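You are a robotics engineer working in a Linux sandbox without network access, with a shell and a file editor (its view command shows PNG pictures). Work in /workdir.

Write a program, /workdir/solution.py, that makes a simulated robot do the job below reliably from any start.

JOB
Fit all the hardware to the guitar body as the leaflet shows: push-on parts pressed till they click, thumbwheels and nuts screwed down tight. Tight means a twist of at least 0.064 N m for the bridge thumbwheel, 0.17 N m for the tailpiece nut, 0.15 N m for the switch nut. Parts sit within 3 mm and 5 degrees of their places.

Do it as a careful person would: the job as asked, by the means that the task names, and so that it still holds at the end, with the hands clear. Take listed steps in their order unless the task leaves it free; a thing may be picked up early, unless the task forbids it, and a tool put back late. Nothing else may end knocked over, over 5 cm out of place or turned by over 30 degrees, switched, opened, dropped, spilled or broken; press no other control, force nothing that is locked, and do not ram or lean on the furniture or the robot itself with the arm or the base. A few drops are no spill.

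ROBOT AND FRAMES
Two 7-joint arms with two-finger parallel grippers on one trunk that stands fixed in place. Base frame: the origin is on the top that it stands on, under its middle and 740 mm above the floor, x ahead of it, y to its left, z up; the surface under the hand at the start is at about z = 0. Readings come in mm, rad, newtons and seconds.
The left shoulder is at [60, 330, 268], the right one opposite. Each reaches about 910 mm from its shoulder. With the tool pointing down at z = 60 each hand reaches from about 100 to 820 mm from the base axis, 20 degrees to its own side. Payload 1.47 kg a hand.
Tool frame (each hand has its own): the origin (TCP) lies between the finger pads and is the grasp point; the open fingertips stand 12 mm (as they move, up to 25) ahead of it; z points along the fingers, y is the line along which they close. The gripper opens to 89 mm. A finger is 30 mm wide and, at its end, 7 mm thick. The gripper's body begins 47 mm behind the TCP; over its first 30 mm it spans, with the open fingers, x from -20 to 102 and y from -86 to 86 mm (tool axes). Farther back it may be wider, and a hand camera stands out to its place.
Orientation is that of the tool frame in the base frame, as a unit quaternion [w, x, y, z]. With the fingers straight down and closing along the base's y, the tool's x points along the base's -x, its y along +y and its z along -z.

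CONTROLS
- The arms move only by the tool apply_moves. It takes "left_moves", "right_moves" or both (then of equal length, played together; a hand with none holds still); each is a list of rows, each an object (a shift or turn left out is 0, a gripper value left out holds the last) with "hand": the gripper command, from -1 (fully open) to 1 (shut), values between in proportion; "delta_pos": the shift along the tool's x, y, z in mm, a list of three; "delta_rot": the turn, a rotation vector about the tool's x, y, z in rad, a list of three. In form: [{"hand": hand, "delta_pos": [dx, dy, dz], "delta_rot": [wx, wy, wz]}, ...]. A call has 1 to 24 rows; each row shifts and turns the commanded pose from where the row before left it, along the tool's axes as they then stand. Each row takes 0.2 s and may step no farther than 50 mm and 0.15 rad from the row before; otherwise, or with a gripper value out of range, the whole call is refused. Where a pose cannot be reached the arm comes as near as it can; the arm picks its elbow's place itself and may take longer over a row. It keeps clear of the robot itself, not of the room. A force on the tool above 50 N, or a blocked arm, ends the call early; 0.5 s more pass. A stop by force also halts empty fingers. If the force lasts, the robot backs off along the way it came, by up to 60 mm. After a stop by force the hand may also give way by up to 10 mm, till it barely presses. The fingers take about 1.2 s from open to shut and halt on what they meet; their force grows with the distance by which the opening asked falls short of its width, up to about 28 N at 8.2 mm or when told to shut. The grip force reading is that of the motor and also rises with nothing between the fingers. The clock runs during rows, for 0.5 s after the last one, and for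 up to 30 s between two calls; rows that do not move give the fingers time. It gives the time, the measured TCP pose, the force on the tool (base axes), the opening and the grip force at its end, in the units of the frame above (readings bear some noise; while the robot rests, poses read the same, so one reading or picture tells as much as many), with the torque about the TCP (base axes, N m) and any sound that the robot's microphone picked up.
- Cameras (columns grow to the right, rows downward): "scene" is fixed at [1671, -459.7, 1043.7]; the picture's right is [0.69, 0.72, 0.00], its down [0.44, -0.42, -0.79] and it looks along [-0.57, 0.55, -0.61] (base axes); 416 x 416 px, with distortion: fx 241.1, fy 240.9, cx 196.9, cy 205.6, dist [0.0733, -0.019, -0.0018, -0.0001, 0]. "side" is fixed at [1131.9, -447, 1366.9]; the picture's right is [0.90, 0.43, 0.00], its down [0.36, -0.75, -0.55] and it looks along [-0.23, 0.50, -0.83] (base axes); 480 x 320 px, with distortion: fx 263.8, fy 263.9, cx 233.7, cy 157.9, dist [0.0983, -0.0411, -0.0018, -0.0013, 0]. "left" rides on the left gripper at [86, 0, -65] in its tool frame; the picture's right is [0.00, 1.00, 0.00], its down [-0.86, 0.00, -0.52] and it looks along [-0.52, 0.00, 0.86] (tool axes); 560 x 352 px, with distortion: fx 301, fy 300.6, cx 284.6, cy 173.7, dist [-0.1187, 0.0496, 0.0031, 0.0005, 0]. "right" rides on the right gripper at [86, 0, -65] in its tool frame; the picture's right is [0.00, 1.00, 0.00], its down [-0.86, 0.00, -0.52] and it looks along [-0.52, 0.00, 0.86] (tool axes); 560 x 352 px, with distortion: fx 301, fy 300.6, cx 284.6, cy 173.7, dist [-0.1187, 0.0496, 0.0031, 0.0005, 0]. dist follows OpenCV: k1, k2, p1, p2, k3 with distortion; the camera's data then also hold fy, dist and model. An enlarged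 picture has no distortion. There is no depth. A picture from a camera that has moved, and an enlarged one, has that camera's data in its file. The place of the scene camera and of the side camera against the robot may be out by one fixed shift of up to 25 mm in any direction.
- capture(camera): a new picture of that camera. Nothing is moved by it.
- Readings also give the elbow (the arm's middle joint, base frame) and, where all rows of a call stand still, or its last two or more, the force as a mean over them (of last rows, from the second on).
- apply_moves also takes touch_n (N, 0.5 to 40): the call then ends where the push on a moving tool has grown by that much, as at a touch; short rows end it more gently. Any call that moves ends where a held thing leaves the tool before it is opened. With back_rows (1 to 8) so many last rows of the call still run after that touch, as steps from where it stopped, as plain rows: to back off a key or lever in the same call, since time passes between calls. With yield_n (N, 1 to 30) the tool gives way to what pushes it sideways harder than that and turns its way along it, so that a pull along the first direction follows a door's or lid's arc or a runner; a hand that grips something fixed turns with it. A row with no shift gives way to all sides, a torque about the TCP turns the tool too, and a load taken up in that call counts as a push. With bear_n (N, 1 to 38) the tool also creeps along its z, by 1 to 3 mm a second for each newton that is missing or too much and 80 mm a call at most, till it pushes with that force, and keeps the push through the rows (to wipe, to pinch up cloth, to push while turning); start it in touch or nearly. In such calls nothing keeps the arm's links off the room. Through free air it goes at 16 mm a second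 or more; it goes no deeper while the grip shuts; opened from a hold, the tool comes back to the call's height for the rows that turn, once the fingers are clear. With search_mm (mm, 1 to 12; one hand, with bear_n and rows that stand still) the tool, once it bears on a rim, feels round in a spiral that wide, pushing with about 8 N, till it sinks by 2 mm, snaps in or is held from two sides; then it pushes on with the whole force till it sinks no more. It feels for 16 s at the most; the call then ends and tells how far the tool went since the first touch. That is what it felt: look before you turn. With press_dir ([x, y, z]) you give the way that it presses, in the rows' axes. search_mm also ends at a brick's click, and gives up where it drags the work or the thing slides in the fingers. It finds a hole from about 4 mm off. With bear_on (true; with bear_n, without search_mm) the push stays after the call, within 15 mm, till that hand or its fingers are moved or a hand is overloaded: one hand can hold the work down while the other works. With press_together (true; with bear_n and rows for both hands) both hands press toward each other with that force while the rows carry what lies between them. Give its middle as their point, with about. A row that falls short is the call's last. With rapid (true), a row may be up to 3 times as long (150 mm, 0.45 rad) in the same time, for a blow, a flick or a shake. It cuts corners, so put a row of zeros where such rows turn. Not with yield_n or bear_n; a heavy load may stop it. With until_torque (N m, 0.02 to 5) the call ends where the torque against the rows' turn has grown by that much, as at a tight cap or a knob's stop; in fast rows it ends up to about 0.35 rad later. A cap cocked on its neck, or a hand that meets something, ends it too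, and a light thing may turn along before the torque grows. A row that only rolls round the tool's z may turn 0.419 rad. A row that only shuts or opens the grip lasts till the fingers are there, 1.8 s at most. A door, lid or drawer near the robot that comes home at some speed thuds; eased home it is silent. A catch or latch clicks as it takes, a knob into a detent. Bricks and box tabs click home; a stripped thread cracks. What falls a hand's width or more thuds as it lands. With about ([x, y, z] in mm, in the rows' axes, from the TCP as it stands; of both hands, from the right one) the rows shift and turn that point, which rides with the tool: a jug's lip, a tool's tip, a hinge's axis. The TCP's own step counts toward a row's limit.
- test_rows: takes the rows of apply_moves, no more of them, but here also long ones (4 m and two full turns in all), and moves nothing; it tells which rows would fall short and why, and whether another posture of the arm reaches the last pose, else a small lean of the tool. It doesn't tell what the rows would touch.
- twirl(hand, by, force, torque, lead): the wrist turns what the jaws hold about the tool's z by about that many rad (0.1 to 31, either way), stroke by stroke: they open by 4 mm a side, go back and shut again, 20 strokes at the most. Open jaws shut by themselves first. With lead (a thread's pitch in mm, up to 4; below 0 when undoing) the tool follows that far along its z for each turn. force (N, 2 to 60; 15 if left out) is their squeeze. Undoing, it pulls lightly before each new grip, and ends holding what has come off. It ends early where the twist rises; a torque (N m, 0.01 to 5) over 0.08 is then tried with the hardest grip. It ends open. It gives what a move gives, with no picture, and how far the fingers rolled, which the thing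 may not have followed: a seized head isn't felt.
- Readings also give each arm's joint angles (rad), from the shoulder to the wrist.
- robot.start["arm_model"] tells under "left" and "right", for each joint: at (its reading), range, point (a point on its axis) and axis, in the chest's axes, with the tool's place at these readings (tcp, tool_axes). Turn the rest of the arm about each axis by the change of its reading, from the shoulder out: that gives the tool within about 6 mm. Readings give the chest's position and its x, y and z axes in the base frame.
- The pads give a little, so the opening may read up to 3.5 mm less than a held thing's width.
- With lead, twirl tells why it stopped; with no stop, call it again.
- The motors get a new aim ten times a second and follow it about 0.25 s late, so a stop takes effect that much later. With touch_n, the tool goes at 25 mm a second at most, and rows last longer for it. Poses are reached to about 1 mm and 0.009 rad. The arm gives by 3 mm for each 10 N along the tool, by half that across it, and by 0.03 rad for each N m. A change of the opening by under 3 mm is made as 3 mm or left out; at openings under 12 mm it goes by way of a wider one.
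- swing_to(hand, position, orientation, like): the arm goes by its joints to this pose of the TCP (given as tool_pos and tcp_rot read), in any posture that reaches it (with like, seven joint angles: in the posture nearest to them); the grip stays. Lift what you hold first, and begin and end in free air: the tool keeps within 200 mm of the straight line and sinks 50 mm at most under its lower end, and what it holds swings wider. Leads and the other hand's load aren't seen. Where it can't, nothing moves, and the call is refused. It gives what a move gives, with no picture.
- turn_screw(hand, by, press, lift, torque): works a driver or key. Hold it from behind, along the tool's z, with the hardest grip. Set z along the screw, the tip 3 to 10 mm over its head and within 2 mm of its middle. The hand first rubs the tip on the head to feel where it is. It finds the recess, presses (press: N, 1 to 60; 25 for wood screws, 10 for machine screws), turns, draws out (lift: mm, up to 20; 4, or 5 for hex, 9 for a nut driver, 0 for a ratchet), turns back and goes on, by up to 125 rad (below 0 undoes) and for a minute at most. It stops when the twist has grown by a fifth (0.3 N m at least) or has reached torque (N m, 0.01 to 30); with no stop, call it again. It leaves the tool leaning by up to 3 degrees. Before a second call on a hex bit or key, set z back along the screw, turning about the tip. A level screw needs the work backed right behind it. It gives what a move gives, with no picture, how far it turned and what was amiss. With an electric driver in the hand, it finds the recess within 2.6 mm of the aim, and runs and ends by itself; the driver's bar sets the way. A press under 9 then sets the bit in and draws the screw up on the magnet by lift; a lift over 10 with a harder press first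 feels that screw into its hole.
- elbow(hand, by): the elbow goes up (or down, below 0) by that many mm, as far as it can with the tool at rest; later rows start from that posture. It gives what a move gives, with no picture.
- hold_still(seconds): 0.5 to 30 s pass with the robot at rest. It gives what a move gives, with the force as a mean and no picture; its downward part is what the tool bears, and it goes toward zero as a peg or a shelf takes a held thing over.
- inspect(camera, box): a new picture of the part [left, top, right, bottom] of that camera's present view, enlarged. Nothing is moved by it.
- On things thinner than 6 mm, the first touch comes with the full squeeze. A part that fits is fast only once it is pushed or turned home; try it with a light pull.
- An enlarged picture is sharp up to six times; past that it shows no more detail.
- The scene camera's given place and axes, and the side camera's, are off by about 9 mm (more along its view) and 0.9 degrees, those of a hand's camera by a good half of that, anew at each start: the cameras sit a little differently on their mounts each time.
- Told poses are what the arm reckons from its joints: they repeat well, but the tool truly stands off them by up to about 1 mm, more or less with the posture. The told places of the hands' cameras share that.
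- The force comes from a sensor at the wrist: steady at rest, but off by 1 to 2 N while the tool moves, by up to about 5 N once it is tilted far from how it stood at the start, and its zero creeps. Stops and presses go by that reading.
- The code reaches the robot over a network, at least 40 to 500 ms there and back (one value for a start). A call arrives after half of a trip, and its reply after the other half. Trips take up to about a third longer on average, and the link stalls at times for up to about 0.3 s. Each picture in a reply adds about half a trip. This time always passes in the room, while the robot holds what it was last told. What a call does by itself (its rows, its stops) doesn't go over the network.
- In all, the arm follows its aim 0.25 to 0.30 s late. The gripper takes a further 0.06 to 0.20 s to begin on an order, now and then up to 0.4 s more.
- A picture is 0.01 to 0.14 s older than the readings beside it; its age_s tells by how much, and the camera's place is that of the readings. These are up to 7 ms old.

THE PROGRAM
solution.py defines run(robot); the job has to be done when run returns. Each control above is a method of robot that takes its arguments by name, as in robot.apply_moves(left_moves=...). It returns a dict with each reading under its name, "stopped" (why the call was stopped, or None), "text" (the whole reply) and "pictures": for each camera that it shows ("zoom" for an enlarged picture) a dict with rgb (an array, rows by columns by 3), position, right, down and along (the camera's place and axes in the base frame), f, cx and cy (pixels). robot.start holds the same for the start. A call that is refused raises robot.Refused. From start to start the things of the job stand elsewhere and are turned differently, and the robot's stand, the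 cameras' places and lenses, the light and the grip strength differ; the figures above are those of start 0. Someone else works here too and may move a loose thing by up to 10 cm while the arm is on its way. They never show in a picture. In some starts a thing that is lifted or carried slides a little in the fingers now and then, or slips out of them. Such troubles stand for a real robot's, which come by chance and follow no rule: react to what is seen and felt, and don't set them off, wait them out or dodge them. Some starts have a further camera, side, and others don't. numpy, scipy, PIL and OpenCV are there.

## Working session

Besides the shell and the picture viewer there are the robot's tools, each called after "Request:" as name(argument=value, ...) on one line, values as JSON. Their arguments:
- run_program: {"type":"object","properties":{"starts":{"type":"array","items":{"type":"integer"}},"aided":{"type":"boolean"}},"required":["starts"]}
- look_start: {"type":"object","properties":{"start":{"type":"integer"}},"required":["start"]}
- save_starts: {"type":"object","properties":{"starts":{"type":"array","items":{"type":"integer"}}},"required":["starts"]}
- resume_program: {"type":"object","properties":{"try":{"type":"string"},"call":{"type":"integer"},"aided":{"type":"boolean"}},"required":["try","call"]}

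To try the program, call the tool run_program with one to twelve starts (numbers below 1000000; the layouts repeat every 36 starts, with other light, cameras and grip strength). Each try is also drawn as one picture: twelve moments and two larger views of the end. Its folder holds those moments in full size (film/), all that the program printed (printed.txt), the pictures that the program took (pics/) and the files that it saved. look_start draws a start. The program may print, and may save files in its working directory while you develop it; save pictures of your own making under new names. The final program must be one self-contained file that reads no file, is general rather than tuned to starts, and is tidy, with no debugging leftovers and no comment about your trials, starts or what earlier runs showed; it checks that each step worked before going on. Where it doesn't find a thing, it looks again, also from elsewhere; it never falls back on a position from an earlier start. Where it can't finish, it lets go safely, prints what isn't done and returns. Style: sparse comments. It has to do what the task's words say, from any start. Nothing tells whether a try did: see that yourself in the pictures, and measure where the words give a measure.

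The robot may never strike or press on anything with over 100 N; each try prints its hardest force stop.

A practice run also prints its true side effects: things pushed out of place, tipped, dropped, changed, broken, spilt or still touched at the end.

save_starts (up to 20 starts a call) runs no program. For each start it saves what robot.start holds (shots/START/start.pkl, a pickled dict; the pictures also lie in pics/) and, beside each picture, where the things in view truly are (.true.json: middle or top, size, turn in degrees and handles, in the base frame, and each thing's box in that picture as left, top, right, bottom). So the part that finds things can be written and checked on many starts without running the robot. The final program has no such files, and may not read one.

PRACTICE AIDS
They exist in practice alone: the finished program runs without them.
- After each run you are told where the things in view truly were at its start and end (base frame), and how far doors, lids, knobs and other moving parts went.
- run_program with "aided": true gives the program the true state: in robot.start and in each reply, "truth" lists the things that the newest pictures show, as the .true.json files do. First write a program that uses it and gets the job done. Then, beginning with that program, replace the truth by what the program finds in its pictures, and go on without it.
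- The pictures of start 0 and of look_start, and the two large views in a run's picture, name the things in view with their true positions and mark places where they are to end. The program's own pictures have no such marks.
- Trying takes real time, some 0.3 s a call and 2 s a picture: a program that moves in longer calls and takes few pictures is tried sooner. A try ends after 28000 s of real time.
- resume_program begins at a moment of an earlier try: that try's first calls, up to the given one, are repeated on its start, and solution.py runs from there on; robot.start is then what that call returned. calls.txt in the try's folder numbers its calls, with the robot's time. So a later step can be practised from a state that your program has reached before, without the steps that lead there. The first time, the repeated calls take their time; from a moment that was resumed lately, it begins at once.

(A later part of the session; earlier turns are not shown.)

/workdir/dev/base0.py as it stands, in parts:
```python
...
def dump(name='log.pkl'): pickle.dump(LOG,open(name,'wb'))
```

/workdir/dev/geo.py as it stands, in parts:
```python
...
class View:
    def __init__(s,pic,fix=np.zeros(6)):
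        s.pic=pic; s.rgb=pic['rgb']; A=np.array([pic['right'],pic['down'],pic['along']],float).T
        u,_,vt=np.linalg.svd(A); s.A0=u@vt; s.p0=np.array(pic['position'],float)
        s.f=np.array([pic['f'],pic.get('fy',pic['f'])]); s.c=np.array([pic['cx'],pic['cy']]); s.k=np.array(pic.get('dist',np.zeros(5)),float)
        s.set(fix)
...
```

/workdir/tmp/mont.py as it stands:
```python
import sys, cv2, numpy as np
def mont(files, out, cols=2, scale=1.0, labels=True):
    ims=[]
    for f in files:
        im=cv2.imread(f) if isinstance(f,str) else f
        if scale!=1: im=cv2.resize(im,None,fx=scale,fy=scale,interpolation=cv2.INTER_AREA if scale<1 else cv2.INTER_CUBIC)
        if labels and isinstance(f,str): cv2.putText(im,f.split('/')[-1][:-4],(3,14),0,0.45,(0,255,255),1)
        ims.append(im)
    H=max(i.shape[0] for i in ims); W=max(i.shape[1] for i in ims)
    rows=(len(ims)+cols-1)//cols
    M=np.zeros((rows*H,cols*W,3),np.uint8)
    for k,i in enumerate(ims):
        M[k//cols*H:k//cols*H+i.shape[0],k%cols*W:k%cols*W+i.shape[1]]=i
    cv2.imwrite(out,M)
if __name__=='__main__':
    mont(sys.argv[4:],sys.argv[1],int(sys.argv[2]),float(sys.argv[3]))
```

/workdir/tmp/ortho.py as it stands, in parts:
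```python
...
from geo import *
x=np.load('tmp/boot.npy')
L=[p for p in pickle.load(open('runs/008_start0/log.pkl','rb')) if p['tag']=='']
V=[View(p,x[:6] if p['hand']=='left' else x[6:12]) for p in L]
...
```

View /workdir/tmp/a.png

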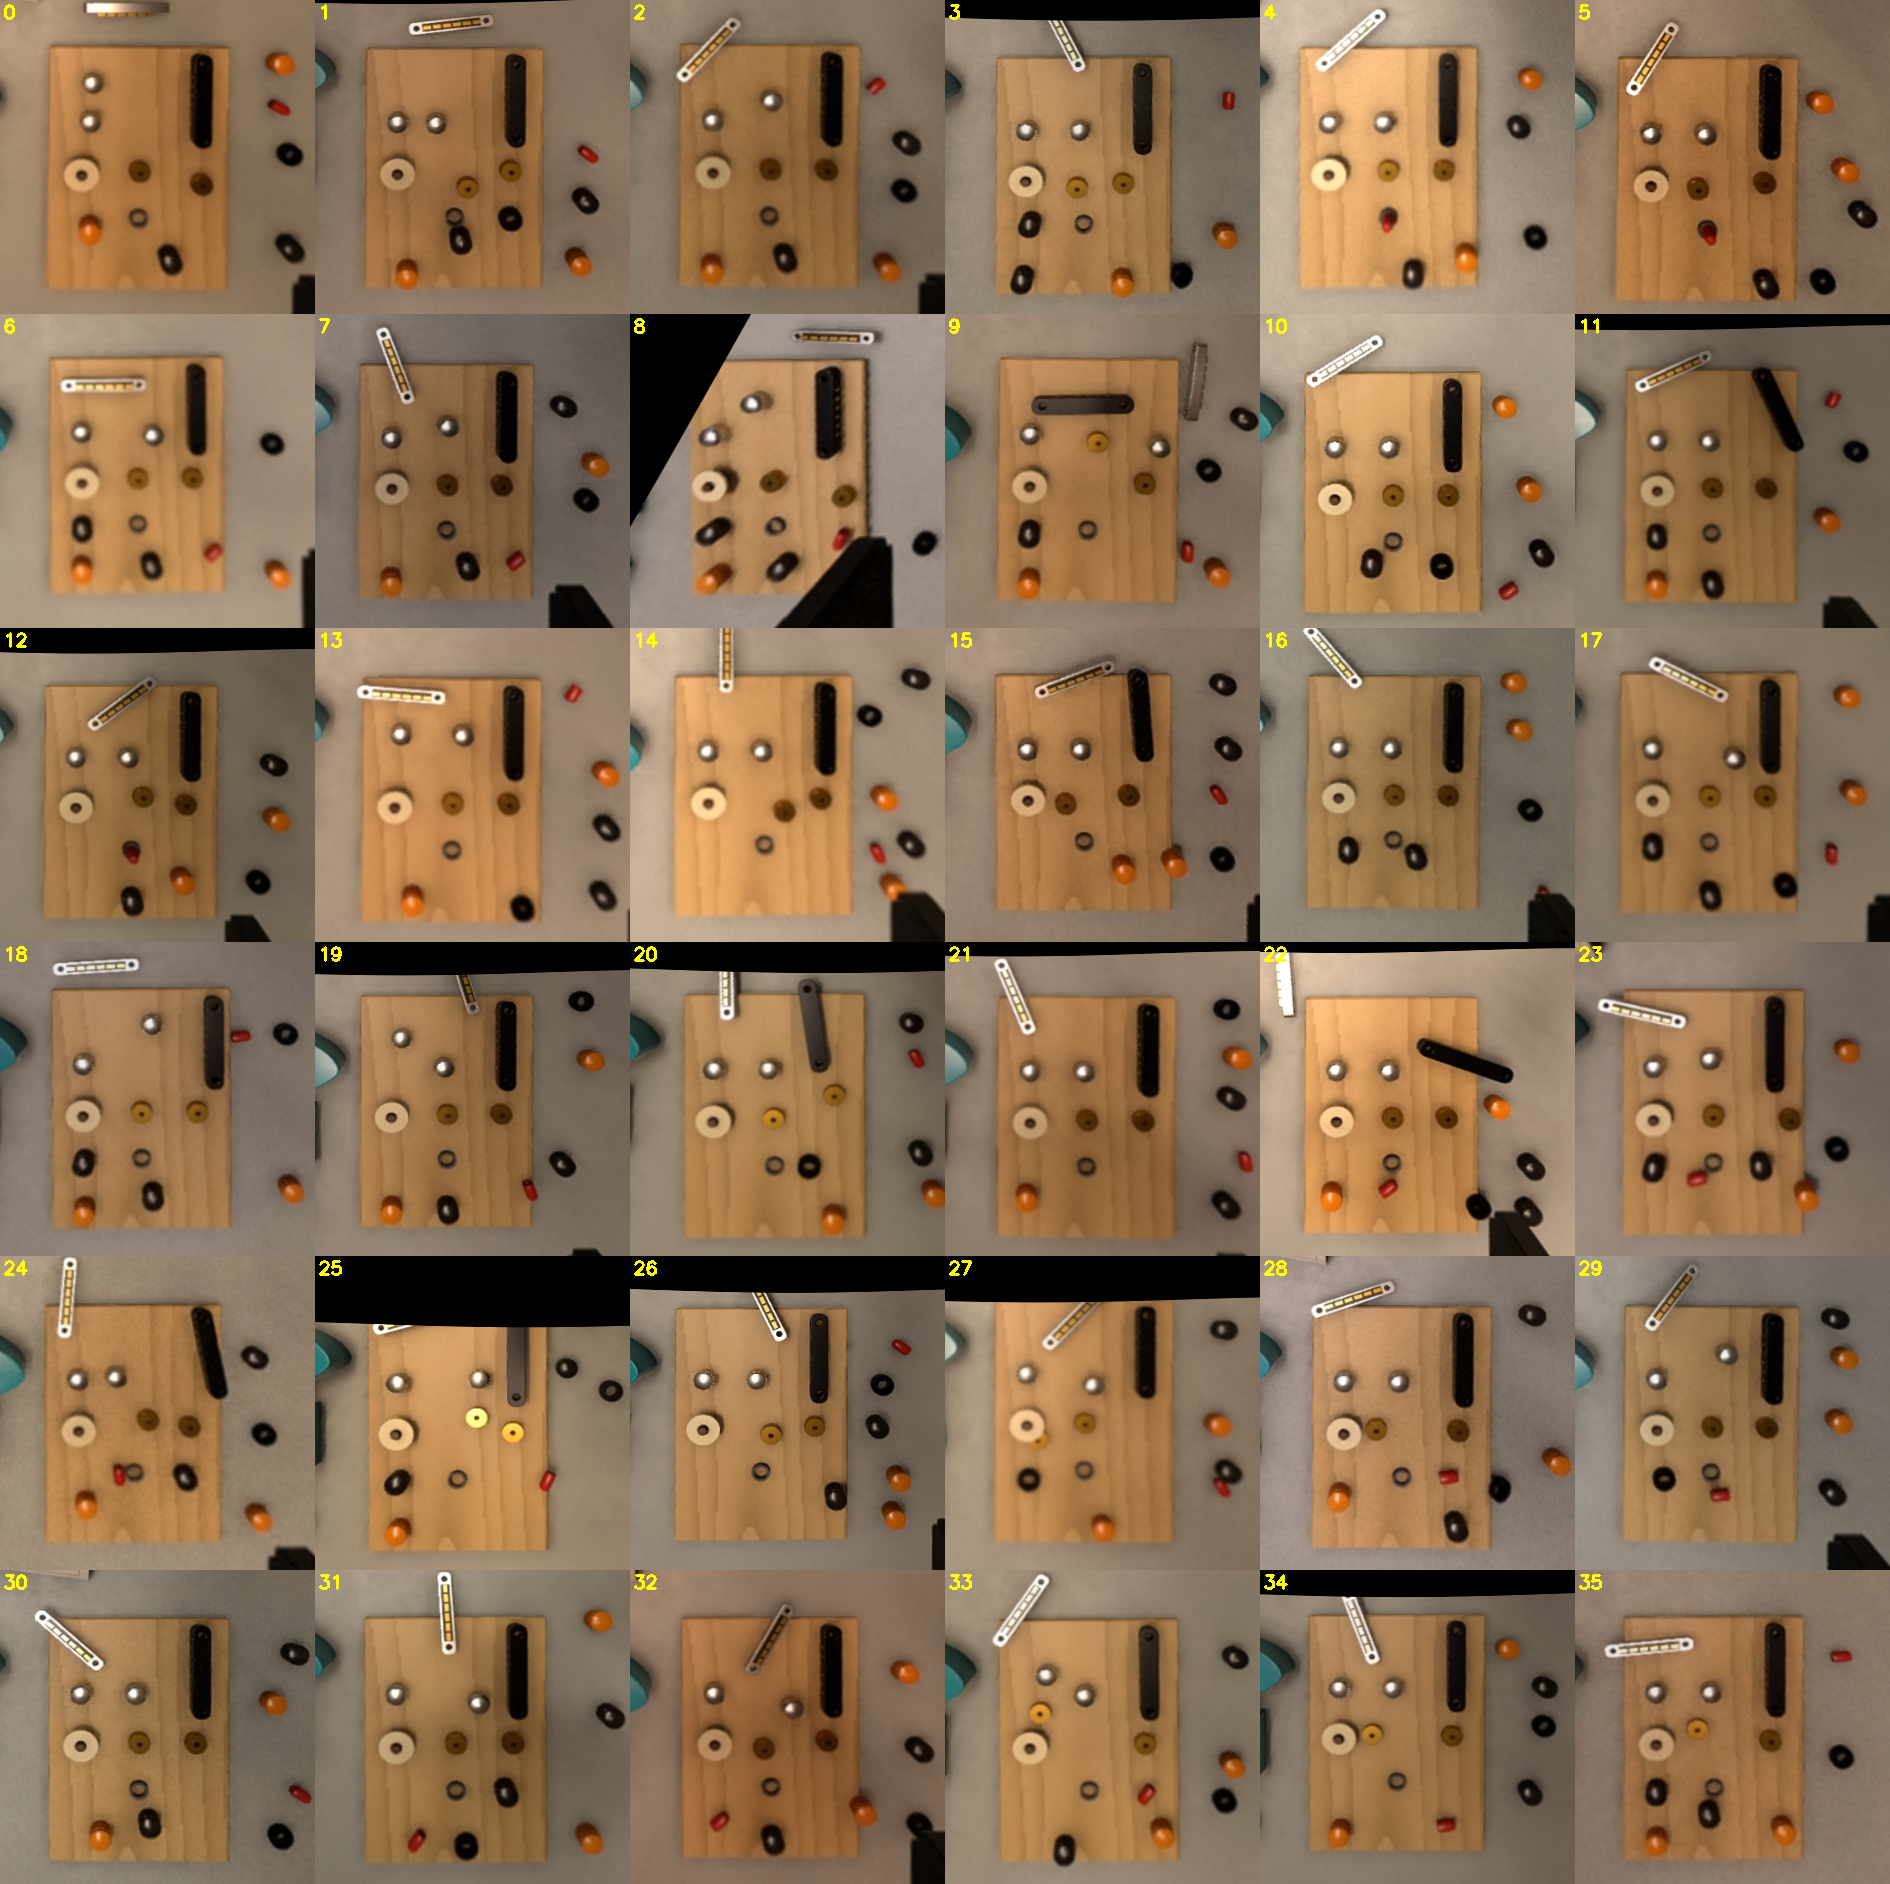

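View /workdir/tmp/b.png

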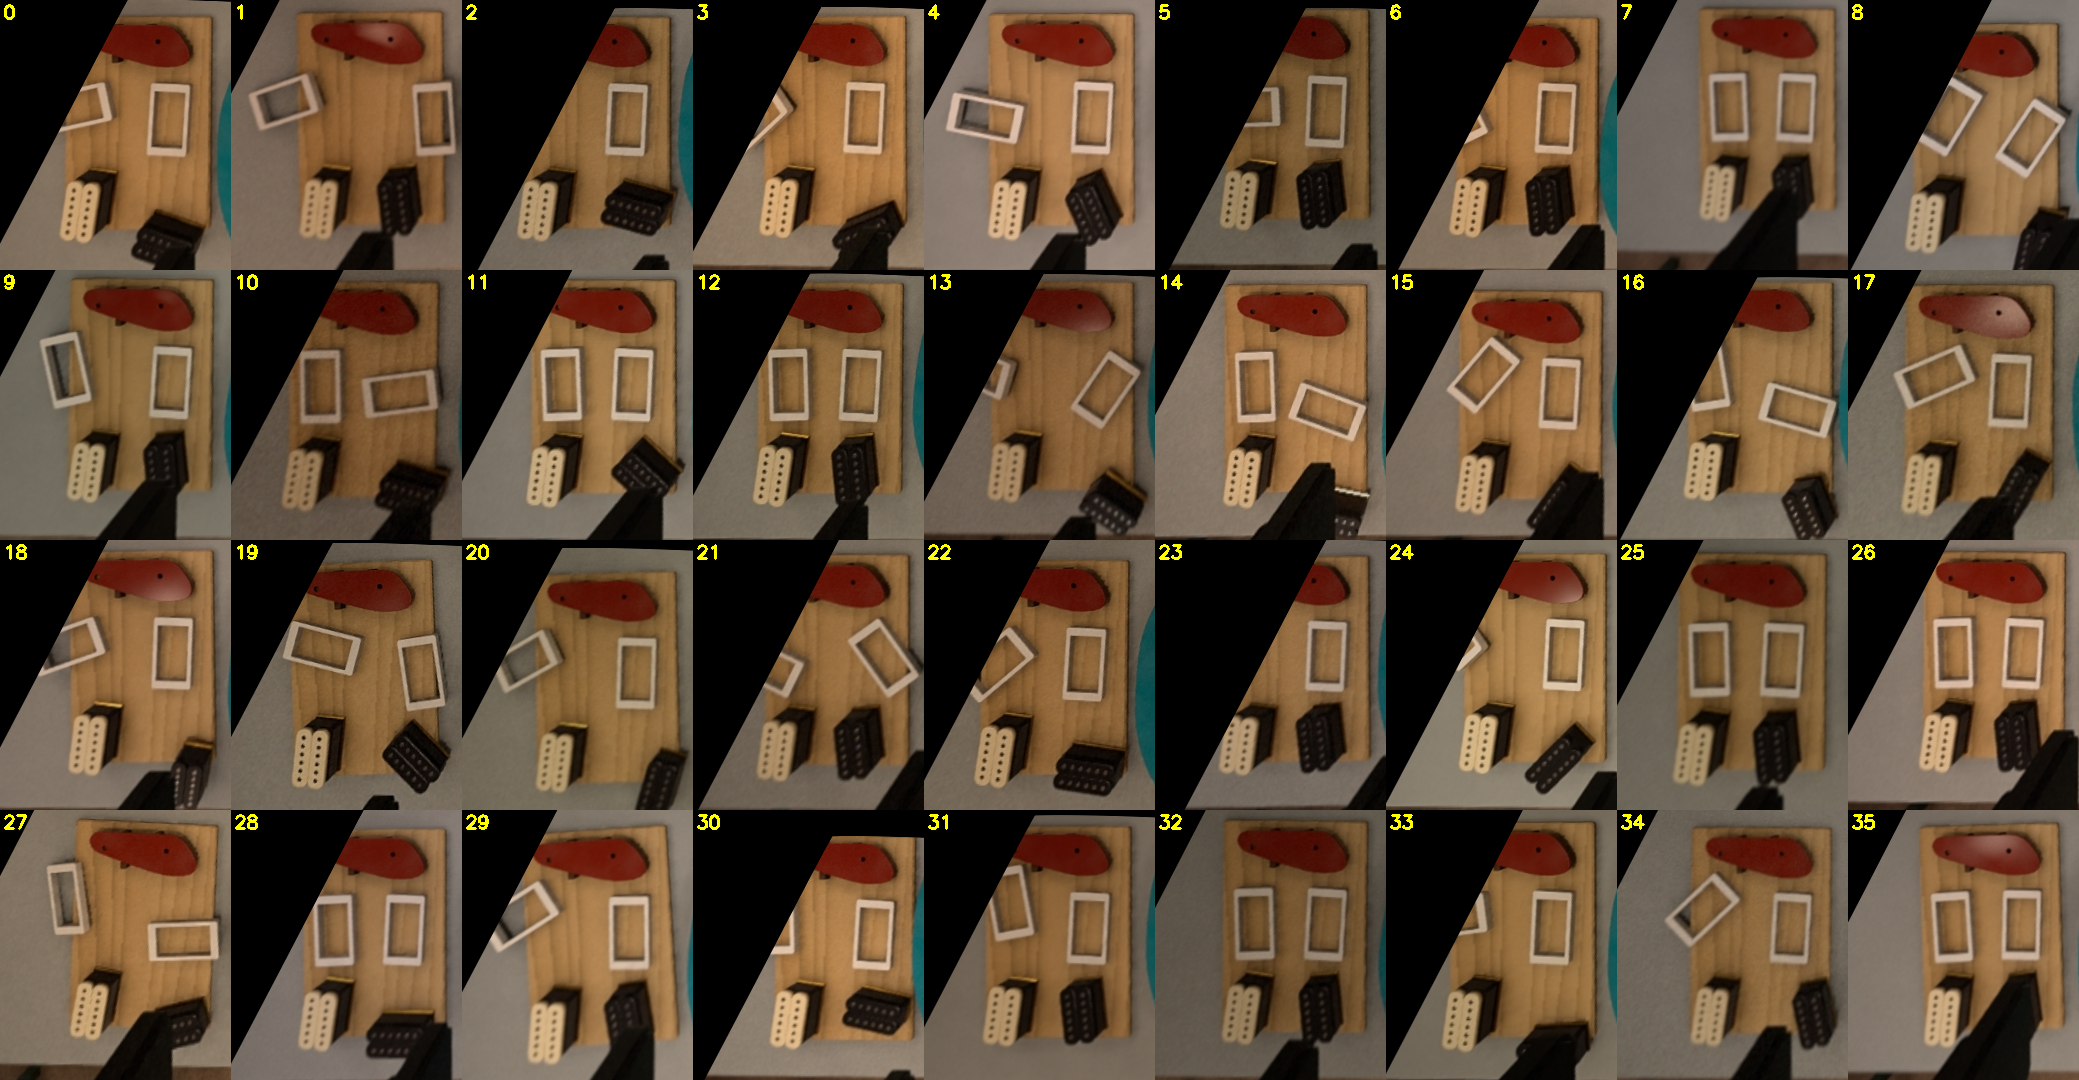

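```bash
cd /workdir; mkdir -p src; cat > src/10_vision.py <<'EOF'
import math

import cv2
import numpy as np
from scipy import ndimage
from scipy.interpolate import CubicSpline
from scipy.spatial import ConvexHull
from scipy.spatial.transform import Rotation

X, Y, Z = np.eye(3)


# ---------------------------------------------------------------- geometry

def turn(vector):
    return cv2.Rodrigues(np.asarray(vector, float))[0]


def turn_vector(R):
    return Rotation.from_matrix(R).as_rotvec()


def unit(v):
    v = np.asarray(v, float)
    return v / np.maximum(np.linalg.norm(v, axis=-1, keepdims=True), 1e-9)


def wrap(angle, period=2 * math.pi):
    return (angle + period / 2) % period - period / 2


def heading(v):
    return math.atan2(v[1], v[0])


def distance(a, b):
    return float(np.linalg.norm(np.subtract(a, b)))


class Pose:
    def __init__(self, p=(0, 0, 0), R=np.eye(3)):
        self.p, self.R = np.array(p, float), np.array(R, float)

    def __call__(self, points):
        return np.asarray(points, float) @ self.R.T + self.p

    def __matmul__(self, other):
        return Pose(self(other.p), self.R @ other.R)

    def inverse(self):
        return Pose(-self.p @ self.R, self.R.T)

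    def shifted(self, by):
        return Pose(self.p + by, self.R)

    def nudged(self, x):
        """Shifted by x[:3] mm and turned by x[3:] hundredths of a radian."""
        return Pose(self.p + x[:3], turn(np.asarray(x[3:6]) / 100) @ self.R)


def flat(x, y, z=0., yaw=0.):
    return Pose([x, y, z], turn(yaw * Z))


def circle(r, at=(0, 0), n=28):
    a = np.arange(n) * 2 * math.pi / n
    return np.c_[np.cos(a), np.sin(a)] * r + at


def oblong(w, h, r=0., at=(0, 0)):
    corners = np.array([[1, 1], [-1, 1], [-1, -1], [1, -1]]) * [w / 2 - r, h / 2 - r]
    if not r:
        return corners + at
    a = np.linspace(0, math.pi / 2, 6) + np.arange(4)[:, None] * math.pi / 2
    points = (corners[:, None] + r * np.stack([np.cos(a), np.sin(a)], -1)).reshape(-1, 2)
    return points[np.linalg.norm(points - np.roll(points, 1, 0), axis=1) > 1e-6] + at


def curve(knots, n, closed=True):
    knots = np.reshape(knots, (-1, 2)).astype(float)
    if closed:
        knots = np.r_[knots, knots[:1]]
    s = np.r_[0, np.cumsum(np.linalg.norm(np.diff(knots, axis=0), axis=1))]
    spline = CubicSpline(s, knots, bc_type='periodic' if closed else 'natural')
    return spline(np.linspace(0, s[-1], n, endpoint=not closed))


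def raised(outline, z):
    return np.c_[outline, np.full(len(outline), float(z))]


def prism(outline, low, high):
    return np.r_[raised(outline, low), raised(outline, high)]


def lathe(*profile, at=(0, 0)):
    return np.concatenate([raised(circle(r, at), z) for r, z in profile])


def hidden(points, eye, planes, margin=-0.05):
    """Whether the convex body with these planes stands between the points and the eye."""
    start = points @ planes[:, :3].T + planes[:, 3] - margin
    slope = (eye - points) @ planes[:, :3].T
    t = -start / np.where(np.abs(slope) < 1e-9, 1e-9, slope)
    return np.where(slope < 0, t, 0).max(1).clip(0) < np.where(slope >= 0, t, 1).min(1).clip(None, 1)


class Shape:
    """The edges of convex solids and of lines drawn on faces, as points with tangents."""

    def __init__(self, solids=(), loops=(), rims=(), step=1.5):
        self.solids = [np.asarray(s, float) for s in solids]
        self.planes, edges = [], []
        for points in self.solids:
            hull = ConvexHull(points)
            normal = hull.equations[:, :3]
            self.planes.append(np.unique(hull.equations.round(6), axis=0))
            for i, corners in enumerate(hull.simplices):
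                for k, j in enumerate(hull.neighbors[i]):
                    bend = normal[i] @ normal[j]
                    if j > i and bend < 0.9999:
                        edges.append((*points[np.delete(corners, k)], normal[i], normal[j], bend < 0.87))
        for loop in loops:
            normal = unit(np.cross(loop - loop[0], np.roll(loop, -1, 0) - loop[0]).sum(0))
            edges += [(a, b, normal, normal, True) for a, b in zip(loop, np.roll(loop, -1, 0))]
        for rim in rims:
            edges += [(a, b, Z, unit(np.cross(b - a, Z)), False) for a, b in zip(rim, rim[1:])]
        rows = []
        for a, b, n1, n2, sharp in edges:
            length = distance(a, b)
            n = max(1, round(length / step))
            for s in (np.arange(n) + 0.5) / n:
                rows.append(np.r_[a + s * (b - a), (b - a) / length, n1, n2, sharp, min(1, length / step)])
        rows = np.array(rows)
        self.P, self.T, self.N1, self.N2 = np.split(rows[:, :12], 4, axis=1)
        self.sharp, self.weight = rows[:, 12] > 0, rows[:, 13]

    def visible(self, eye):
        f1, f2 = (((eye - self.P) * n).sum(1) > 0 for n in (self.N1, self.N2))
        index = np.flatnonzero(np.where(self.sharp, f1 | f2, f1 ^ f2))
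        for planes in self.planes:
            index = index[~hidden(self.P[index], eye, planes)]
        return index


# ---------------------------------------------------------------- pictures

class View:
    """A picture; `mount` is the camera's true pose in the frame that the robot tells for it."""

    def __init__(self, picture, mount=Pose(), covers=()):
        u, _, vt = np.linalg.svd(np.array([picture[k] for k in ('right', 'down', 'along')], float).T)
        self.told = Pose(picture['position'], u @ vt)
        self.camera = self.told @ mount
        self.rgb = cv2.GaussianBlur(picture['rgb'].astype(np.float32), (0, 0), 0.8)
        self.f = np.array([picture['f'], picture.get('fy', picture['f'])])
        self.c = np.array([picture['cx'], picture['cy']])
        self.k = np.array(picture.get('dist', np.zeros(5)), float)
        self.size = np.array(self.rgb.shape[1::-1])
        self.covers = list(covers)

    def project(self, points, camera=None):
        camera = camera or self.camera
        d = (np.asarray(points, float) - camera.p) @ camera.R
        xy = d[..., :2] / np.maximum(d[..., 2:], 1.)
        if self.k.any():
            x, y = np.moveaxis(xy.clip(-2, 2), -1, 0)
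            k1, k2, p1, p2, k3 = self.k
            r2 = x * x + y * y
            g = 1 + r2 * (k1 + r2 * (k2 + r2 * k3))
            xy = np.stack([x * g + 2 * p1 * x * y + p2 * (r2 + 2 * x * x),
                           y * g + p1 * (r2 + 2 * y * y) + 2 * p2 * x * y], -1)
        return xy * self.f + self.c

    def on_level(self, uv, z):
        uv = np.asarray(uv, float)
        K = np.array([[self.f[0], 0, self.c[0]], [0, self.f[1], self.c[1]], [0, 0, 1]])
        xy = cv2.undistortPoints(uv.reshape(-1, 1, 2), K, self.k).reshape(uv.shape)
        ray = np.concatenate([xy, np.ones_like(xy[..., :1])], -1) @ self.camera.R.T
        return self.camera.p + ray * (z - self.camera.p[2]) / ray[..., 2:]

    def pixels(self, uv, image=None):
        image = self.rgb if image is None else image
        grid = np.asarray(uv, np.float32).reshape(len(uv), -1, 2)
        values = cv2.remap(image, grid, None, cv2.INTER_LINEAR, borderMode=cv2.BORDER_REPLICATE)
        return values.reshape(np.shape(uv)[:-1] + image.shape[2:])

    def colours(self, points):
        return self.pixels(self.project(points))

    def shows(self, points, border=3):
        uv = self.project(points)
        ok = ((uv > border) & (uv < self.size - 1 - border)).all(-1)
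        for pose, planes, margin in self.covers:
            back = pose.inverse()
            ok[ok] = ~hidden(back(points[ok]), back(self.camera.p), planes, margin)
        return ok

    def scale(self, point):
        """Pixels to the millimetre at that point."""
        return self.f[0] / max(20., (point - self.camera.p) @ self.camera.R[:, 2])


def edge_peaks(view, uv, normal, reach):
    """Offsets and strengths of the colour edges that cross each normal within `reach` pixels."""
    steps = np.arange(-reach - 2, reach + 3)
    along = normal[:, ::-1] * [1, -1]
    line = uv[:, None] + steps[:, None] * normal[:, None]
    profile = sum(view.pixels(line + s * along[:, None]) for s in (-1.5, 0, 1.5)) / 3
    g = np.linalg.norm(profile[:, 2:] - profile[:, :-2], axis=2) / np.sqrt(profile[:, 1:-1].mean(2) / 100 + 0.25)
    a, b, c = g[:, :-2], g[:, 1:-1], g[:, 2:]
    peak = (b > a) & (b >= c)
    offset = steps[2:-2] + np.where(peak, 0.5 * (a - c) / np.minimum(a - 2 * b + c, -1e-6), 0)
    return offset, peak * b ** 2 / (b ** 2 + 64) * np.sqrt(b / (b.max(1, keepdims=True) + 1e-6))


def fit(sights, x0, spread, reaches):
    """Moves the parameters x till modelled edges lie on the pictures' edges.

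    A sight is (view, shape, place), where place(x) gives the poses of the shape and of the
    camera. Returns x and, for each sight, the share of its edges that the picture bears out."""
    x, free = np.array(x0, float), np.flatnonzero(spread)
    prior = 1 / np.asarray(spread, float)[free] ** 2
    support = np.zeros(len(sights))
    for reach in reaches:
        blocks = []
        for number, (view, shape, place) in enumerate(sights):
            pose, view.camera = place(x)
            index = shape.visible(pose.inverse()(view.camera.p))
            index = index[view.shows(pose(shape.P[index]))]
            if len(index) < 5:
                continue
            P = shape.P[index]
            uv = view.project(pose(P))
            normal = unit(view.project(pose(P + 0.1 * shape.T[index])) - uv)[:, ::-1] * [1, -1]
            J = np.zeros((len(P), len(free)))
            for column, i in enumerate(free):
                moved, camera = place(x + 0.01 * (np.arange(len(x)) == i))
                J[:, column] = ((view.project(moved(P), camera) - uv) * normal).sum(1) / 0.01
            blocks.append((J, *edge_peaks(view, uv, normal, reach), shape.weight[index], np.full(len(P), number)))
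        if not blocks:
            break
        J, offset, strength, weight, owner = (np.concatenate(b) for b in zip(*blocks))
        dx = np.zeros(len(free))
        for sigma in np.geomspace(reach / 2, max(0.8, reach / 6), 6):
            w = strength * np.exp(-0.5 * ((offset - (J @ dx)[:, None]) / sigma) ** 2)
            total = w.sum(1)
            target = (w * offset).sum(1) / (total + 1e-12)
            w = weight * total / (total + 0.15) / (sigma ** 2 + 1)
            dx = np.linalg.solve(J.T @ (w[:, None] * J) + np.diag(prior),
                                 J.T @ (w * target) - prior * (x - x0)[free])
        x[free] += dx
        borne = (strength * np.exp(-0.5 * ((offset - (J @ dx)[:, None]) / 1.5) ** 2)).max(1)
        support = np.bincount(owner, weight * borne, len(sights)) / (np.bincount(owner, weight, len(sights)) + 1)
    for view, _, place in sights:
        view.camera = place(x)[1]
    return x, support


def align(shape, views, pose, spread, reaches=(12, 6, 3)):
    """The pose near the given one that suits the views best, and the support for it."""
    sights = [(v, shape, lambda x, camera=v.camera: (pose.nudged(x), camera)) for v in views]
    x, support = fit(sights, np.zeros(6), spread, reaches)
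    return pose.nudged(x), float(support.mean())
EOF
cat > dev/viz.py <<'EOF'
import sys, pickle, cv2, numpy as np, math
sys.path[:0]=['/workdir/tmp','/workdir/dev']
from mont import mont
np.set_printoptions(precision=2,suppress=True,linewidth=200)
def draw(view,shape,pose,im=None,up=1,col=(0,255,0),gamma=1):
    if im is None:
        im=(255*(view.rgb[:,:,::-1]/255).clip(0,1)**gamma).astype(np.uint8)
        im=cv2.resize(im,None,fx=up,fy=up,interpolation=cv2.INTER_CUBIC) if up!=1 else im.copy()
    idx=shape.visible(pose.inverse()(view.camera.p)); P=pose(shape.P[idx]); P=P[view.shows(P)]
    for u in view.project(P):
        u=(u+.5)*up-.5
        x,y=int(round(u[0])),int(round(u[1])); im[max(y,0):y+1,max(x,0):x+1]=col
        if up>1: im[max(y,0):y+2,max(x,0):x+2]=col
    return im
EOF
cat > tmp/gm0.py <<'EOF'
import sys; sys.path[:0]=['dev','tmp']
exec(open('src/10_vision.py').read())
from viz import *
from scipy.optimize import least_squares
xb=np.load('tmp/boot.npy')
L=[p for p in pickle.load(open('runs/008_start0/log.pkl','rb')) if p['tag']=='']
M={'left':Pose().nudged(xb[:6]),'right':Pose().nudged(xb[6:12])}
V=[View(p,M[p['hand']]) for p in L]
G=flat(539,-35,0,math.radians(92.66))@flat(0,1.2)
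# floor-level ortho
u,w=np.meshgrid(np.arange(-60,190,.2),np.arange(50,-50,-.2))
out=[]
for z in (24,26,28):
    P=G(np.stack([u,w,u*0+z],-1)); S=[]
    for v in V:
        im=v.colours(P); ok=v.shows(P)&(v.project(P)[...,1]<265)&(unit(v.camera.p-P)[...,2]>.8); im[~ok]=np.nan; S.append(im.astype(np.float16))
    import warnings; warnings.simplefilter('ignore')
    m=np.nan_to_num(np.nanmedian(np.array(S).astype(np.float32),0)).astype(np.uint8)[:,:,::-1].copy()
    for k in range(-50,190,10):
        c=int((k+60)/.2); cv2.line(m,(c,0),(c,8),(0,255,255)); cv2.putText(m,str(k),(c-12,20),0,.4,(0,255,255))
    for k in range(-40,50,10):
        c=int((50-k)/.2); cv2.line(m,(0,c),(8,c),(0,255,255)); cv2.putText(m,str(k),(10,c+4),0,.4,(0,255,255))
    out.append(m)
mont(out[1:],'tmp/a.png',1)
EOF
python3 tmp/gm0.py
```

```text
(no output)
```

View /workdir/tmp/a.png

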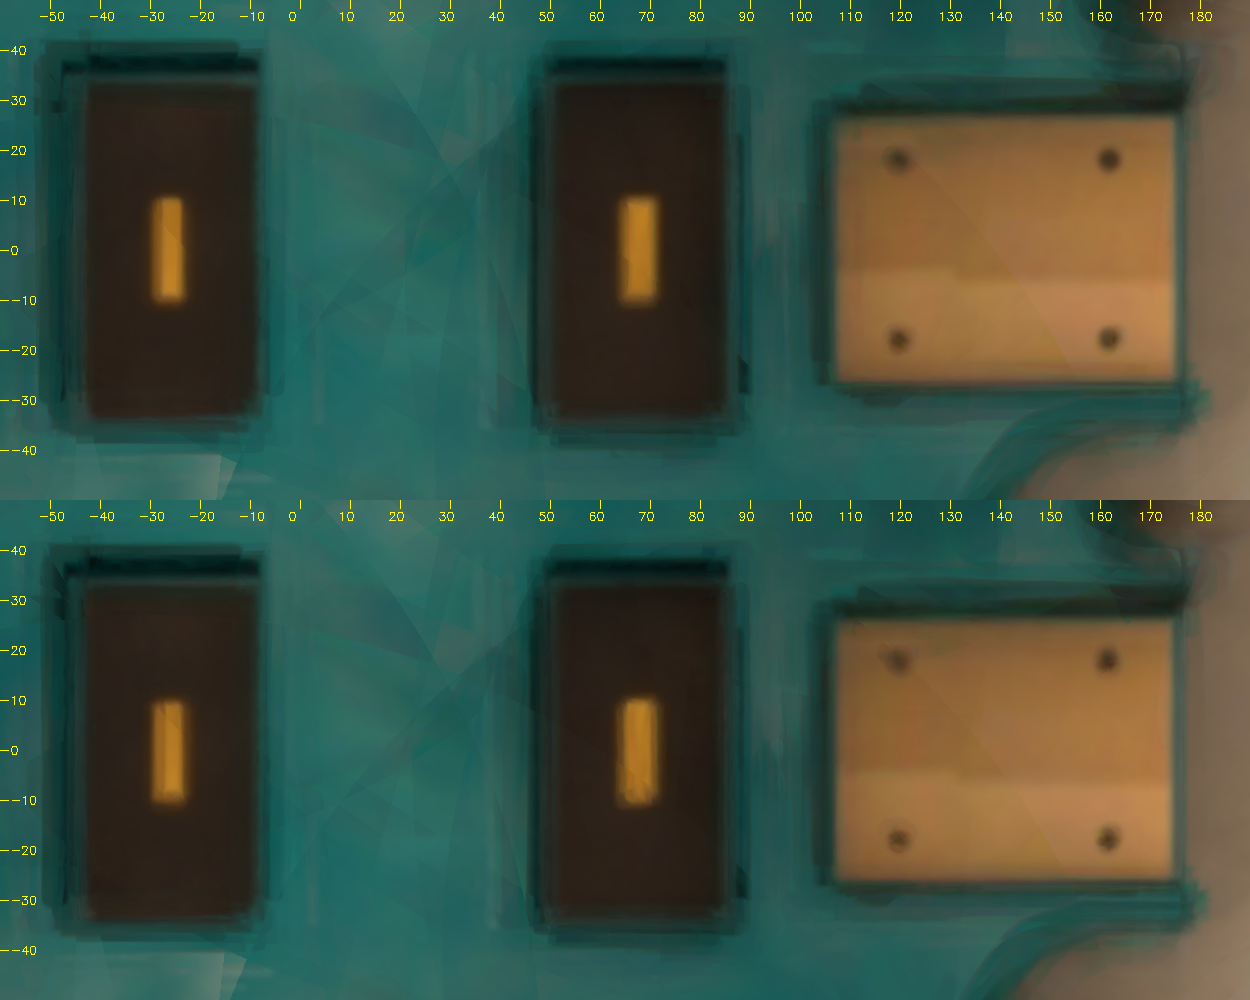

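```bash
cd /workdir; cat > tmp/gm1.py <<'EOF'
import sys; sys.path[:0]=['dev','tmp']
exec(open('src/10_vision.py').read())
from viz import *
xb=np.load('tmp/boot.npy')
L=[p for p in pickle.load(open('runs/008_start0/log.pkl','rb')) if p['tag']=='']
M={'left':Pose().nudged(xb[:6]),'right':Pose().nudged(xb[6:12])}
FING=[prism(oblong(36,40,0,(0,s*62)),-60,16) for s in (1,-1)]
FP=Shape(FING).planes
V=[View(p,M[p['hand']],[(Pose(p['tp'],p['tR']),pl,0) for pl in FP]) for p in L]
G=flat(539,-35,0,math.radians(92.66))@flat(0,1.2)
def px(l): return [((u*.33-220),(160-v*.33-1.2)) for u,v in l]
K=np.array(px([(1200,589),(1160,589),(1125,593),(1100,605),(1080,630),(1073,658),(1085,683),(1115,713),(1155,745),(1173,770),(1170,800),(1145,828),(1100,846),(1030,852),(950,850),(870,838),(800,825),(730,820),(660,825),(590,848),(530,883),(470,915),(400,936),(320,945),(250,930),(180,890),(115,830),(70,755),(45,675),(34,580),(35,470),(43,370),(60,275),(95,190),(145,115),(205,63),(275,33),(360,23),(450,34),(530,60),(600,93),(660,125),(720,145),(780,151),(850,143),(920,120),(1000,102),(1080,94),(1150,99),(1215,124),(1265,158),(1295,198),(1298,228),(1275,255),(1225,280),(1170,300),(1148,325),(1145,350),(1165,368),(1200,374)]))[::-1]
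POSTS=dict(stud0=(-126,41,1.9,62),stud1=(-126,-41,1.9,62),br0=(-77,37,1.5,66),br1=(-77,-37,1.5,66),k0=(-159,-81,2,58),k1=(-133,-121,2,58),k2=(-101,-87,2,58),k3=(-73,-123,2,58),pg0=(10,-79,1.5,57),pg1=(93,-79,1.5,57),sw=(128,91,1,70))
par=dict(top=41.7,cw=41.,ch=73.,ctop=41.7,floor=26.,c0=-26.,c1=68.,bw=6.,bh=20.,h0=120.,h1=162.,hv=18.,hr=2.,hz=26.3,pk=105.,pv=28.)
names=list(par)
def model(x,off):
    p=dict(zip(names,x)); P=[];N=[];Tn=[]
    t=unit(np.gradient(K,axis=0)); kn=K+off[:,None]*t[:,::-1]*[1,-1]
    def add(pts,closed,kind):
        q=np.r_[pts,pts[:1]] if closed else pts
        a,b=q[:-1],q[1:]; P.append((a+b)/2); Tn.append(unit(b-a)); N.append(np.full(len(a),kind))
    def dense(poly,n): return np.concatenate([np.linspace(a,b,n,endpoint=False) for a,b in zip(poly,np.roll(poly,-1,0))])
    add(raised(curve(kn,700,False),p['top']),False,0)
    for c in (p['c0'],p['c1']):
        add(raised(dense(oblong(p['cw'],p['ch'],0,(c,0))[::-1],25),p['ctop']),True,1)
        add(raised(dense(oblong(p['bw'],p['bh'],0,(c,0)),10),p['floor']),True,2)
    for u in (p['h0'],p['h1']):
        for s in (1,-1): add(raised(circle(p['hr'],(u,s*p['hv']),12),p['hz']),True,3)
    add(raised(dense(np.array([[170,p['pv']],[170,-p['pv']],[p['pk'],-p['pv']],[p['pk'],p['pv']]]),25)[25:],p['ctop']),False,4)
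    return np.concatenate(P),np.concatenate(Tn),np.concatenate(N),kn
n=len(names); nk=len(K); nv=len(V)
x=np.r_[[par[k] for k in names],np.zeros(nk),xb[:12],np.zeros(6*nv)]
x0=x.copy()
sig=np.r_[np.full(n,3.),np.full(nk,3.),np.tile([20,20,20,3,3,3],2),np.tile([.4,.4,.4,.06,.06,.06],nv)]
def cam(x,i):
    h=n+nk+(0 if L[i]['hand']=='left' else 6); c=V[i].told@Pose().nudged(x[h:h+6])
    d=x[n+nk+12+6*i:][:6]; T=Pose(L[i]['tp']); return T.nudged(d)@T.inverse()@c
for reach in (10,8,5,3,3,2,2):
    P,T,kind,kn=model(x[:n],x[n:n+nk])
    dP=[(model(*np.split((x+.01*(np.arange(len(x))==k))[:n+nk],[n]))[0]-P)/.01 for k in range(n+nk)]
    H=np.diag(1/sig**2); g=-(x-x0)/sig**2; rs=[]
    for i,v in enumerate(V):
        v.camera=cam(x,i); eye=G.inverse()(v.camera.p); e=unit(eye-P)
        ok=np.where((kind==2)|(kind==3),e[:,2]>.75,(e*np.cross(T,Z)).sum(1)<-0.05)&v.shows(G(P))
        Pw=G(P[ok]); uv=v.project(Pw); nr=unit(v.project(G(P[ok]+.1*T[ok]))-uv)[:,::-1]*[1,-1]
        o,s=edge_peaks(v,uv,nr,reach); w=s*np.exp(-.5*(o/(reach/2))**2); k=w.argmax(1); r=o[np.arange(len(k)),k]; w=w.max(1); w=w/(w+.2)/(1+(r/(reach/3))**2)/.25
        J=np.zeros((len(r),len(x)))
        for k in range(n+nk): J[:,k]=((v.project(G(P[ok]+.01*dP[k][ok]))-uv)*nr).sum(1)/.01
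        h=n+nk+(0 if L[i]['hand']=='left' else 6)
        for k in list(range(h,h+6))+list(range(n+nk+12+6*i,n+nk+18+6*i)):
            J[:,k]=((v.project(Pw,cam(x+.01*(np.arange(len(x))==k),i))-uv)*nr).sum(1)/.01
        H+=J.T@(w[:,None]*J); g+=J.T@(w*r); rs.append(np.c_[r,kind[ok]])
    x+=np.linalg.solve(H,g); rs=np.concatenate(rs); print(reach,[round(float(np.median(abs(rs[rs[:,1]==k,0]))),2) for k in range(5)])
print(dict(zip(names,x[:n].round(2).tolist()))); print(x[n+nk:n+nk+12]); 
for i in range(nv): print(L[i]['hand'],L[i]['tp'],x[n+nk+12+6*i:][:6],L[i]['q'])
pickle.dump(dict(x=x,kn=kn,cams=[(cam(x,i).p,cam(x,i).R) for i in range(nv)],G=(G.p,G.R)),open('tmp/gm1.pkl','wb'))
EOF
time python3 tmp/gm1.py
```

```text
10 [1.26, 0.73, 0.7, 0.56, 1.1]
8 [0.13, 0.18, 0.15, 0.12, 0.34]
5 [0.12, 0.17, 0.14, 0.11, 0.3]
3 [0.11, 0.16, 0.14, 0.11, 0.3]
3 [0.1, 0.15, 0.14, 0.1, 0.29]
2 [0.1, 0.15, 0.13, 0.1, 0.3]
2 [0.1, 0.14, 0.13, 0.1, 0.3]
{'top': 40.7, 'cw': 40.42, 'ch': 71.86, 'ctop': 41.51, 'floor': 26.35, 'c0': -26.12, 'c1': 67.66, 'bw': 6.78, 'bh': 20.71, 'h0': 119.49, 'h1': 161.37, 'hv': 17.92, 'hr': 1.85, 'hz': 26.4, 'pk': 103.81, 'pv': 28.52}
[-2.18  0.59 12.51 -0.62  0.06 -0.76 -1.82 -0.5   2.89  0.95  0.47  0.07]
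right [ 556.6 -126.4  151.1] [ 0.76 -0.56  0.03 -0.01 -0.08  0.  ] [ 0.34  0.3   0.06  1.89 -0.02  0.96  2.19]
right [ 557.  -107.3  171.7] [ 0.9  -0.34  0.23 -0.02 -0.07  0.01] [ 0.36  0.24  0.15  1.95 -0.35  0.89  1.4 ]
right [594.9 -95.8 184.3] [ 0.11 -0.27  0.03 -0.01 -0.12 -0.  ] [ 0.15  0.43  0.32  1.62 -0.14  1.11  0.08]
right [594.9 -95.8 184.3] [ 0.05 -0.27  0.08 -0.02 -0.11 -0.01] [ 0.15  0.43  0.32  1.62 -0.14  1.11  0.08]
right [ 560.  -102.3  210.9] [ 0.11 -0.42 -0.23 -0.08 -0.03  0.03] [-0.14  0.24  0.53  1.88  0.13  0.96 -1.21]
right [509.6 -79.6 220.7] [ 0.95 -0.79  0.66 -0.01  0.03  0.01] [-0.15  0.2   0.71  1.87 -0.14  1.12 -2.  ]
right [539.6  13.1 151.3] [ 0.53 -0.81 -0.12  0.   -0.08 -0.03] [ 0.57  0.47  0.06  1.64 -0.04  1.04  2.21]
right [536.6  31.2 172.5] [ 0.7  -0.7  -0.14 -0.02 -0.06 -0.04] [ 0.58  0.41  0.16  1.7  -0.36  0.96  1.38]
right [570.5  53.2 185.3] [ 0.42 -0.51 -0.24 -0.01  0.06 -0.02] [ 0.36  0.67  0.43  1.28 -0.28  1.25  0.15]
right [570.5  53.2 185.3] [ 0.35 -0.57 -0.16 -0.    0.04 -0.02] [ 0.36  0.67  0.43  1.28 -0.28  1.25  0.15]
right [538.3  37.  210.2] [ 0.44 -0.74 -0.13 -0.08 -0.06 -0.01] [-0.04  0.49  0.76  1.64 -0.12  1.02 -1.04]
right [484.6  47.6 219.6] [ 0.53 -0.88  0.06 -0.07 -0.01 -0.06] [-0.01  0.5   0.93  1.61 -0.42  1.25 -1.85]
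right [482.   53.2 150.6] [ 1.1  -1.21  0.03  0.02 -0.06  0.09] [ 0.57  0.41  0.2   1.73 -0.09  1.01  2.24]
right [476.1  72.  172.2] [ 0.59 -0.61  0.24 -0.06 -0.03  0.01] [ 0.55  0.36  0.34  1.79 -0.44  0.95  1.44]
right [507.3  95.8 185.8] [ 0.47 -0.38  0.03 -0.05 -0.07 -0.03] [ 0.37  0.6   0.54  1.41 -0.31  1.21  0.18]
right [507.3  95.8 185.8] [ 0.45 -0.44  0.03 -0.03 -0.08 -0.01] [ 0.37  0.6   0.54  1.41 -0.31  1.21  0.18]
right [477.8  77.1 209.9] [ 0.4  -0.94 -0.06 -0.04 -0.07  0.02] [-0.07  0.47  0.92  1.73 -0.17  1.   -1.01]
right [422.7  79.4 219.9] [ 0.74 -1.   -0.23 -0.06 -0.06  0.02] [-0.04  0.47  1.07  1.71 -0.44  1.23 -1.83]
left [502.7 -73.9 150.2] [-0.57  1.06 -0.16  0.12  0.09 -0.05] [ 0.11  0.67  0.83  1.56 -0.53  1.15 -1.86]
left [520.8 -66.4 171.1] [-0.72  0.77 -0.39  0.1   0.06  0.  ] [ 0.04  0.56  0.74  1.66 -0.17  0.95 -1.04]
left [549.  -94.1 185.8] [-0.15  0.57 -0.27  0.12  0.03  0.07] [ 0.46  0.69  0.39  1.23 -0.26  1.26  0.14]
left [549.  -94.1 185.8] [-0.36  0.6  -0.19  0.07 -0.02  0.04] [ 0.46  0.69  0.39  1.23 -0.26  1.26  0.14]
left [527.3 -67.8 210.5] [-0.05  0.95  0.1   0.14  0.01 -0.01] [ 0.65  0.43  0.16  1.56 -0.34  1.08  1.33]
left [525.1 -11.4 219.3] [-0.16  1.25  0.21  0.08 -0.03  0.01] [ 0.6   0.37  0.04  1.58 -0.01  1.19  2.12]
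left [524.1  33.3 150.2] [-0.34  0.67  0.01  0.04  0.06 -0.02] [ 0.05  0.4   0.59  1.82 -0.26  0.99 -2.  ]
left [540.3  44.2 171.7] [-0.73  0.21  0.11  0.01  0.01 -0.11] [ 0.02  0.32  0.49  1.88  0.1   0.88 -1.23]
left [572.2  20.6 185.7] [-0.49  0.24  0.04  0.02 -0.06  0.05] [ 0.35  0.48  0.24  1.53 -0.13  1.15  0.08]
left [572.2  20.6 185.7] [-0.54  0.28  0.03  0.04 -0.04  0.03] [ 0.35  0.48  0.24  1.53 -0.13  1.15  0.08]
left [547.   43.4 209.9] [-0.11  0.5  -0.26  0.05  0.12  0.05] [ 0.56  0.26  0.06  1.8  -0.29  1.    1.33]
left [534.9  99.2 219.9] [-0.5   1.02  0.15  0.04  0.02  0.02] [ 0.5   0.2  -0.05  1.82  0.02  1.12  2.09]
left [455.1  74.1 151.3] [-0.3   0.3   0.2   0.09  0.1  -0.06] [ 0.39  0.1   0.19  2.15 -0.02  0.89 -2.16]
left [469.2  84.2 171.6] [-0.26  0.24  0.13  0.08  0.13  0.05] [ 0.33  0.03  0.12  2.21  0.32  0.83 -1.39]
left [502.5  59.9 185.6] [-0.23  0.39  0.28  0.06  0.04  0.01] [ 0.46  0.2   0.1   1.92 -0.03  1.02  0.02]
left [502.5  59.9 185.6] [-0.28  0.38  0.25  0.05  0.04  0.01] [ 0.46  0.2   0.1   1.92 -0.03  1.02  0.02]
left [476.7  84.2 209.4] [-0.27  0.65 -0.22  0.05 -0.01 -0.01] [ 0.54 -0.    0.08  2.13 -0.29  0.93  1.34]
left [465.4 138.7 220.1] [-0.64  0.75 -0.11  0.09 -0.03 -0.09] [ 0.43 -0.06  0.01  2.13  0.    1.07  2.09]
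real	0m2.427s
user	0m4.571s
sys	0m0.076s
```

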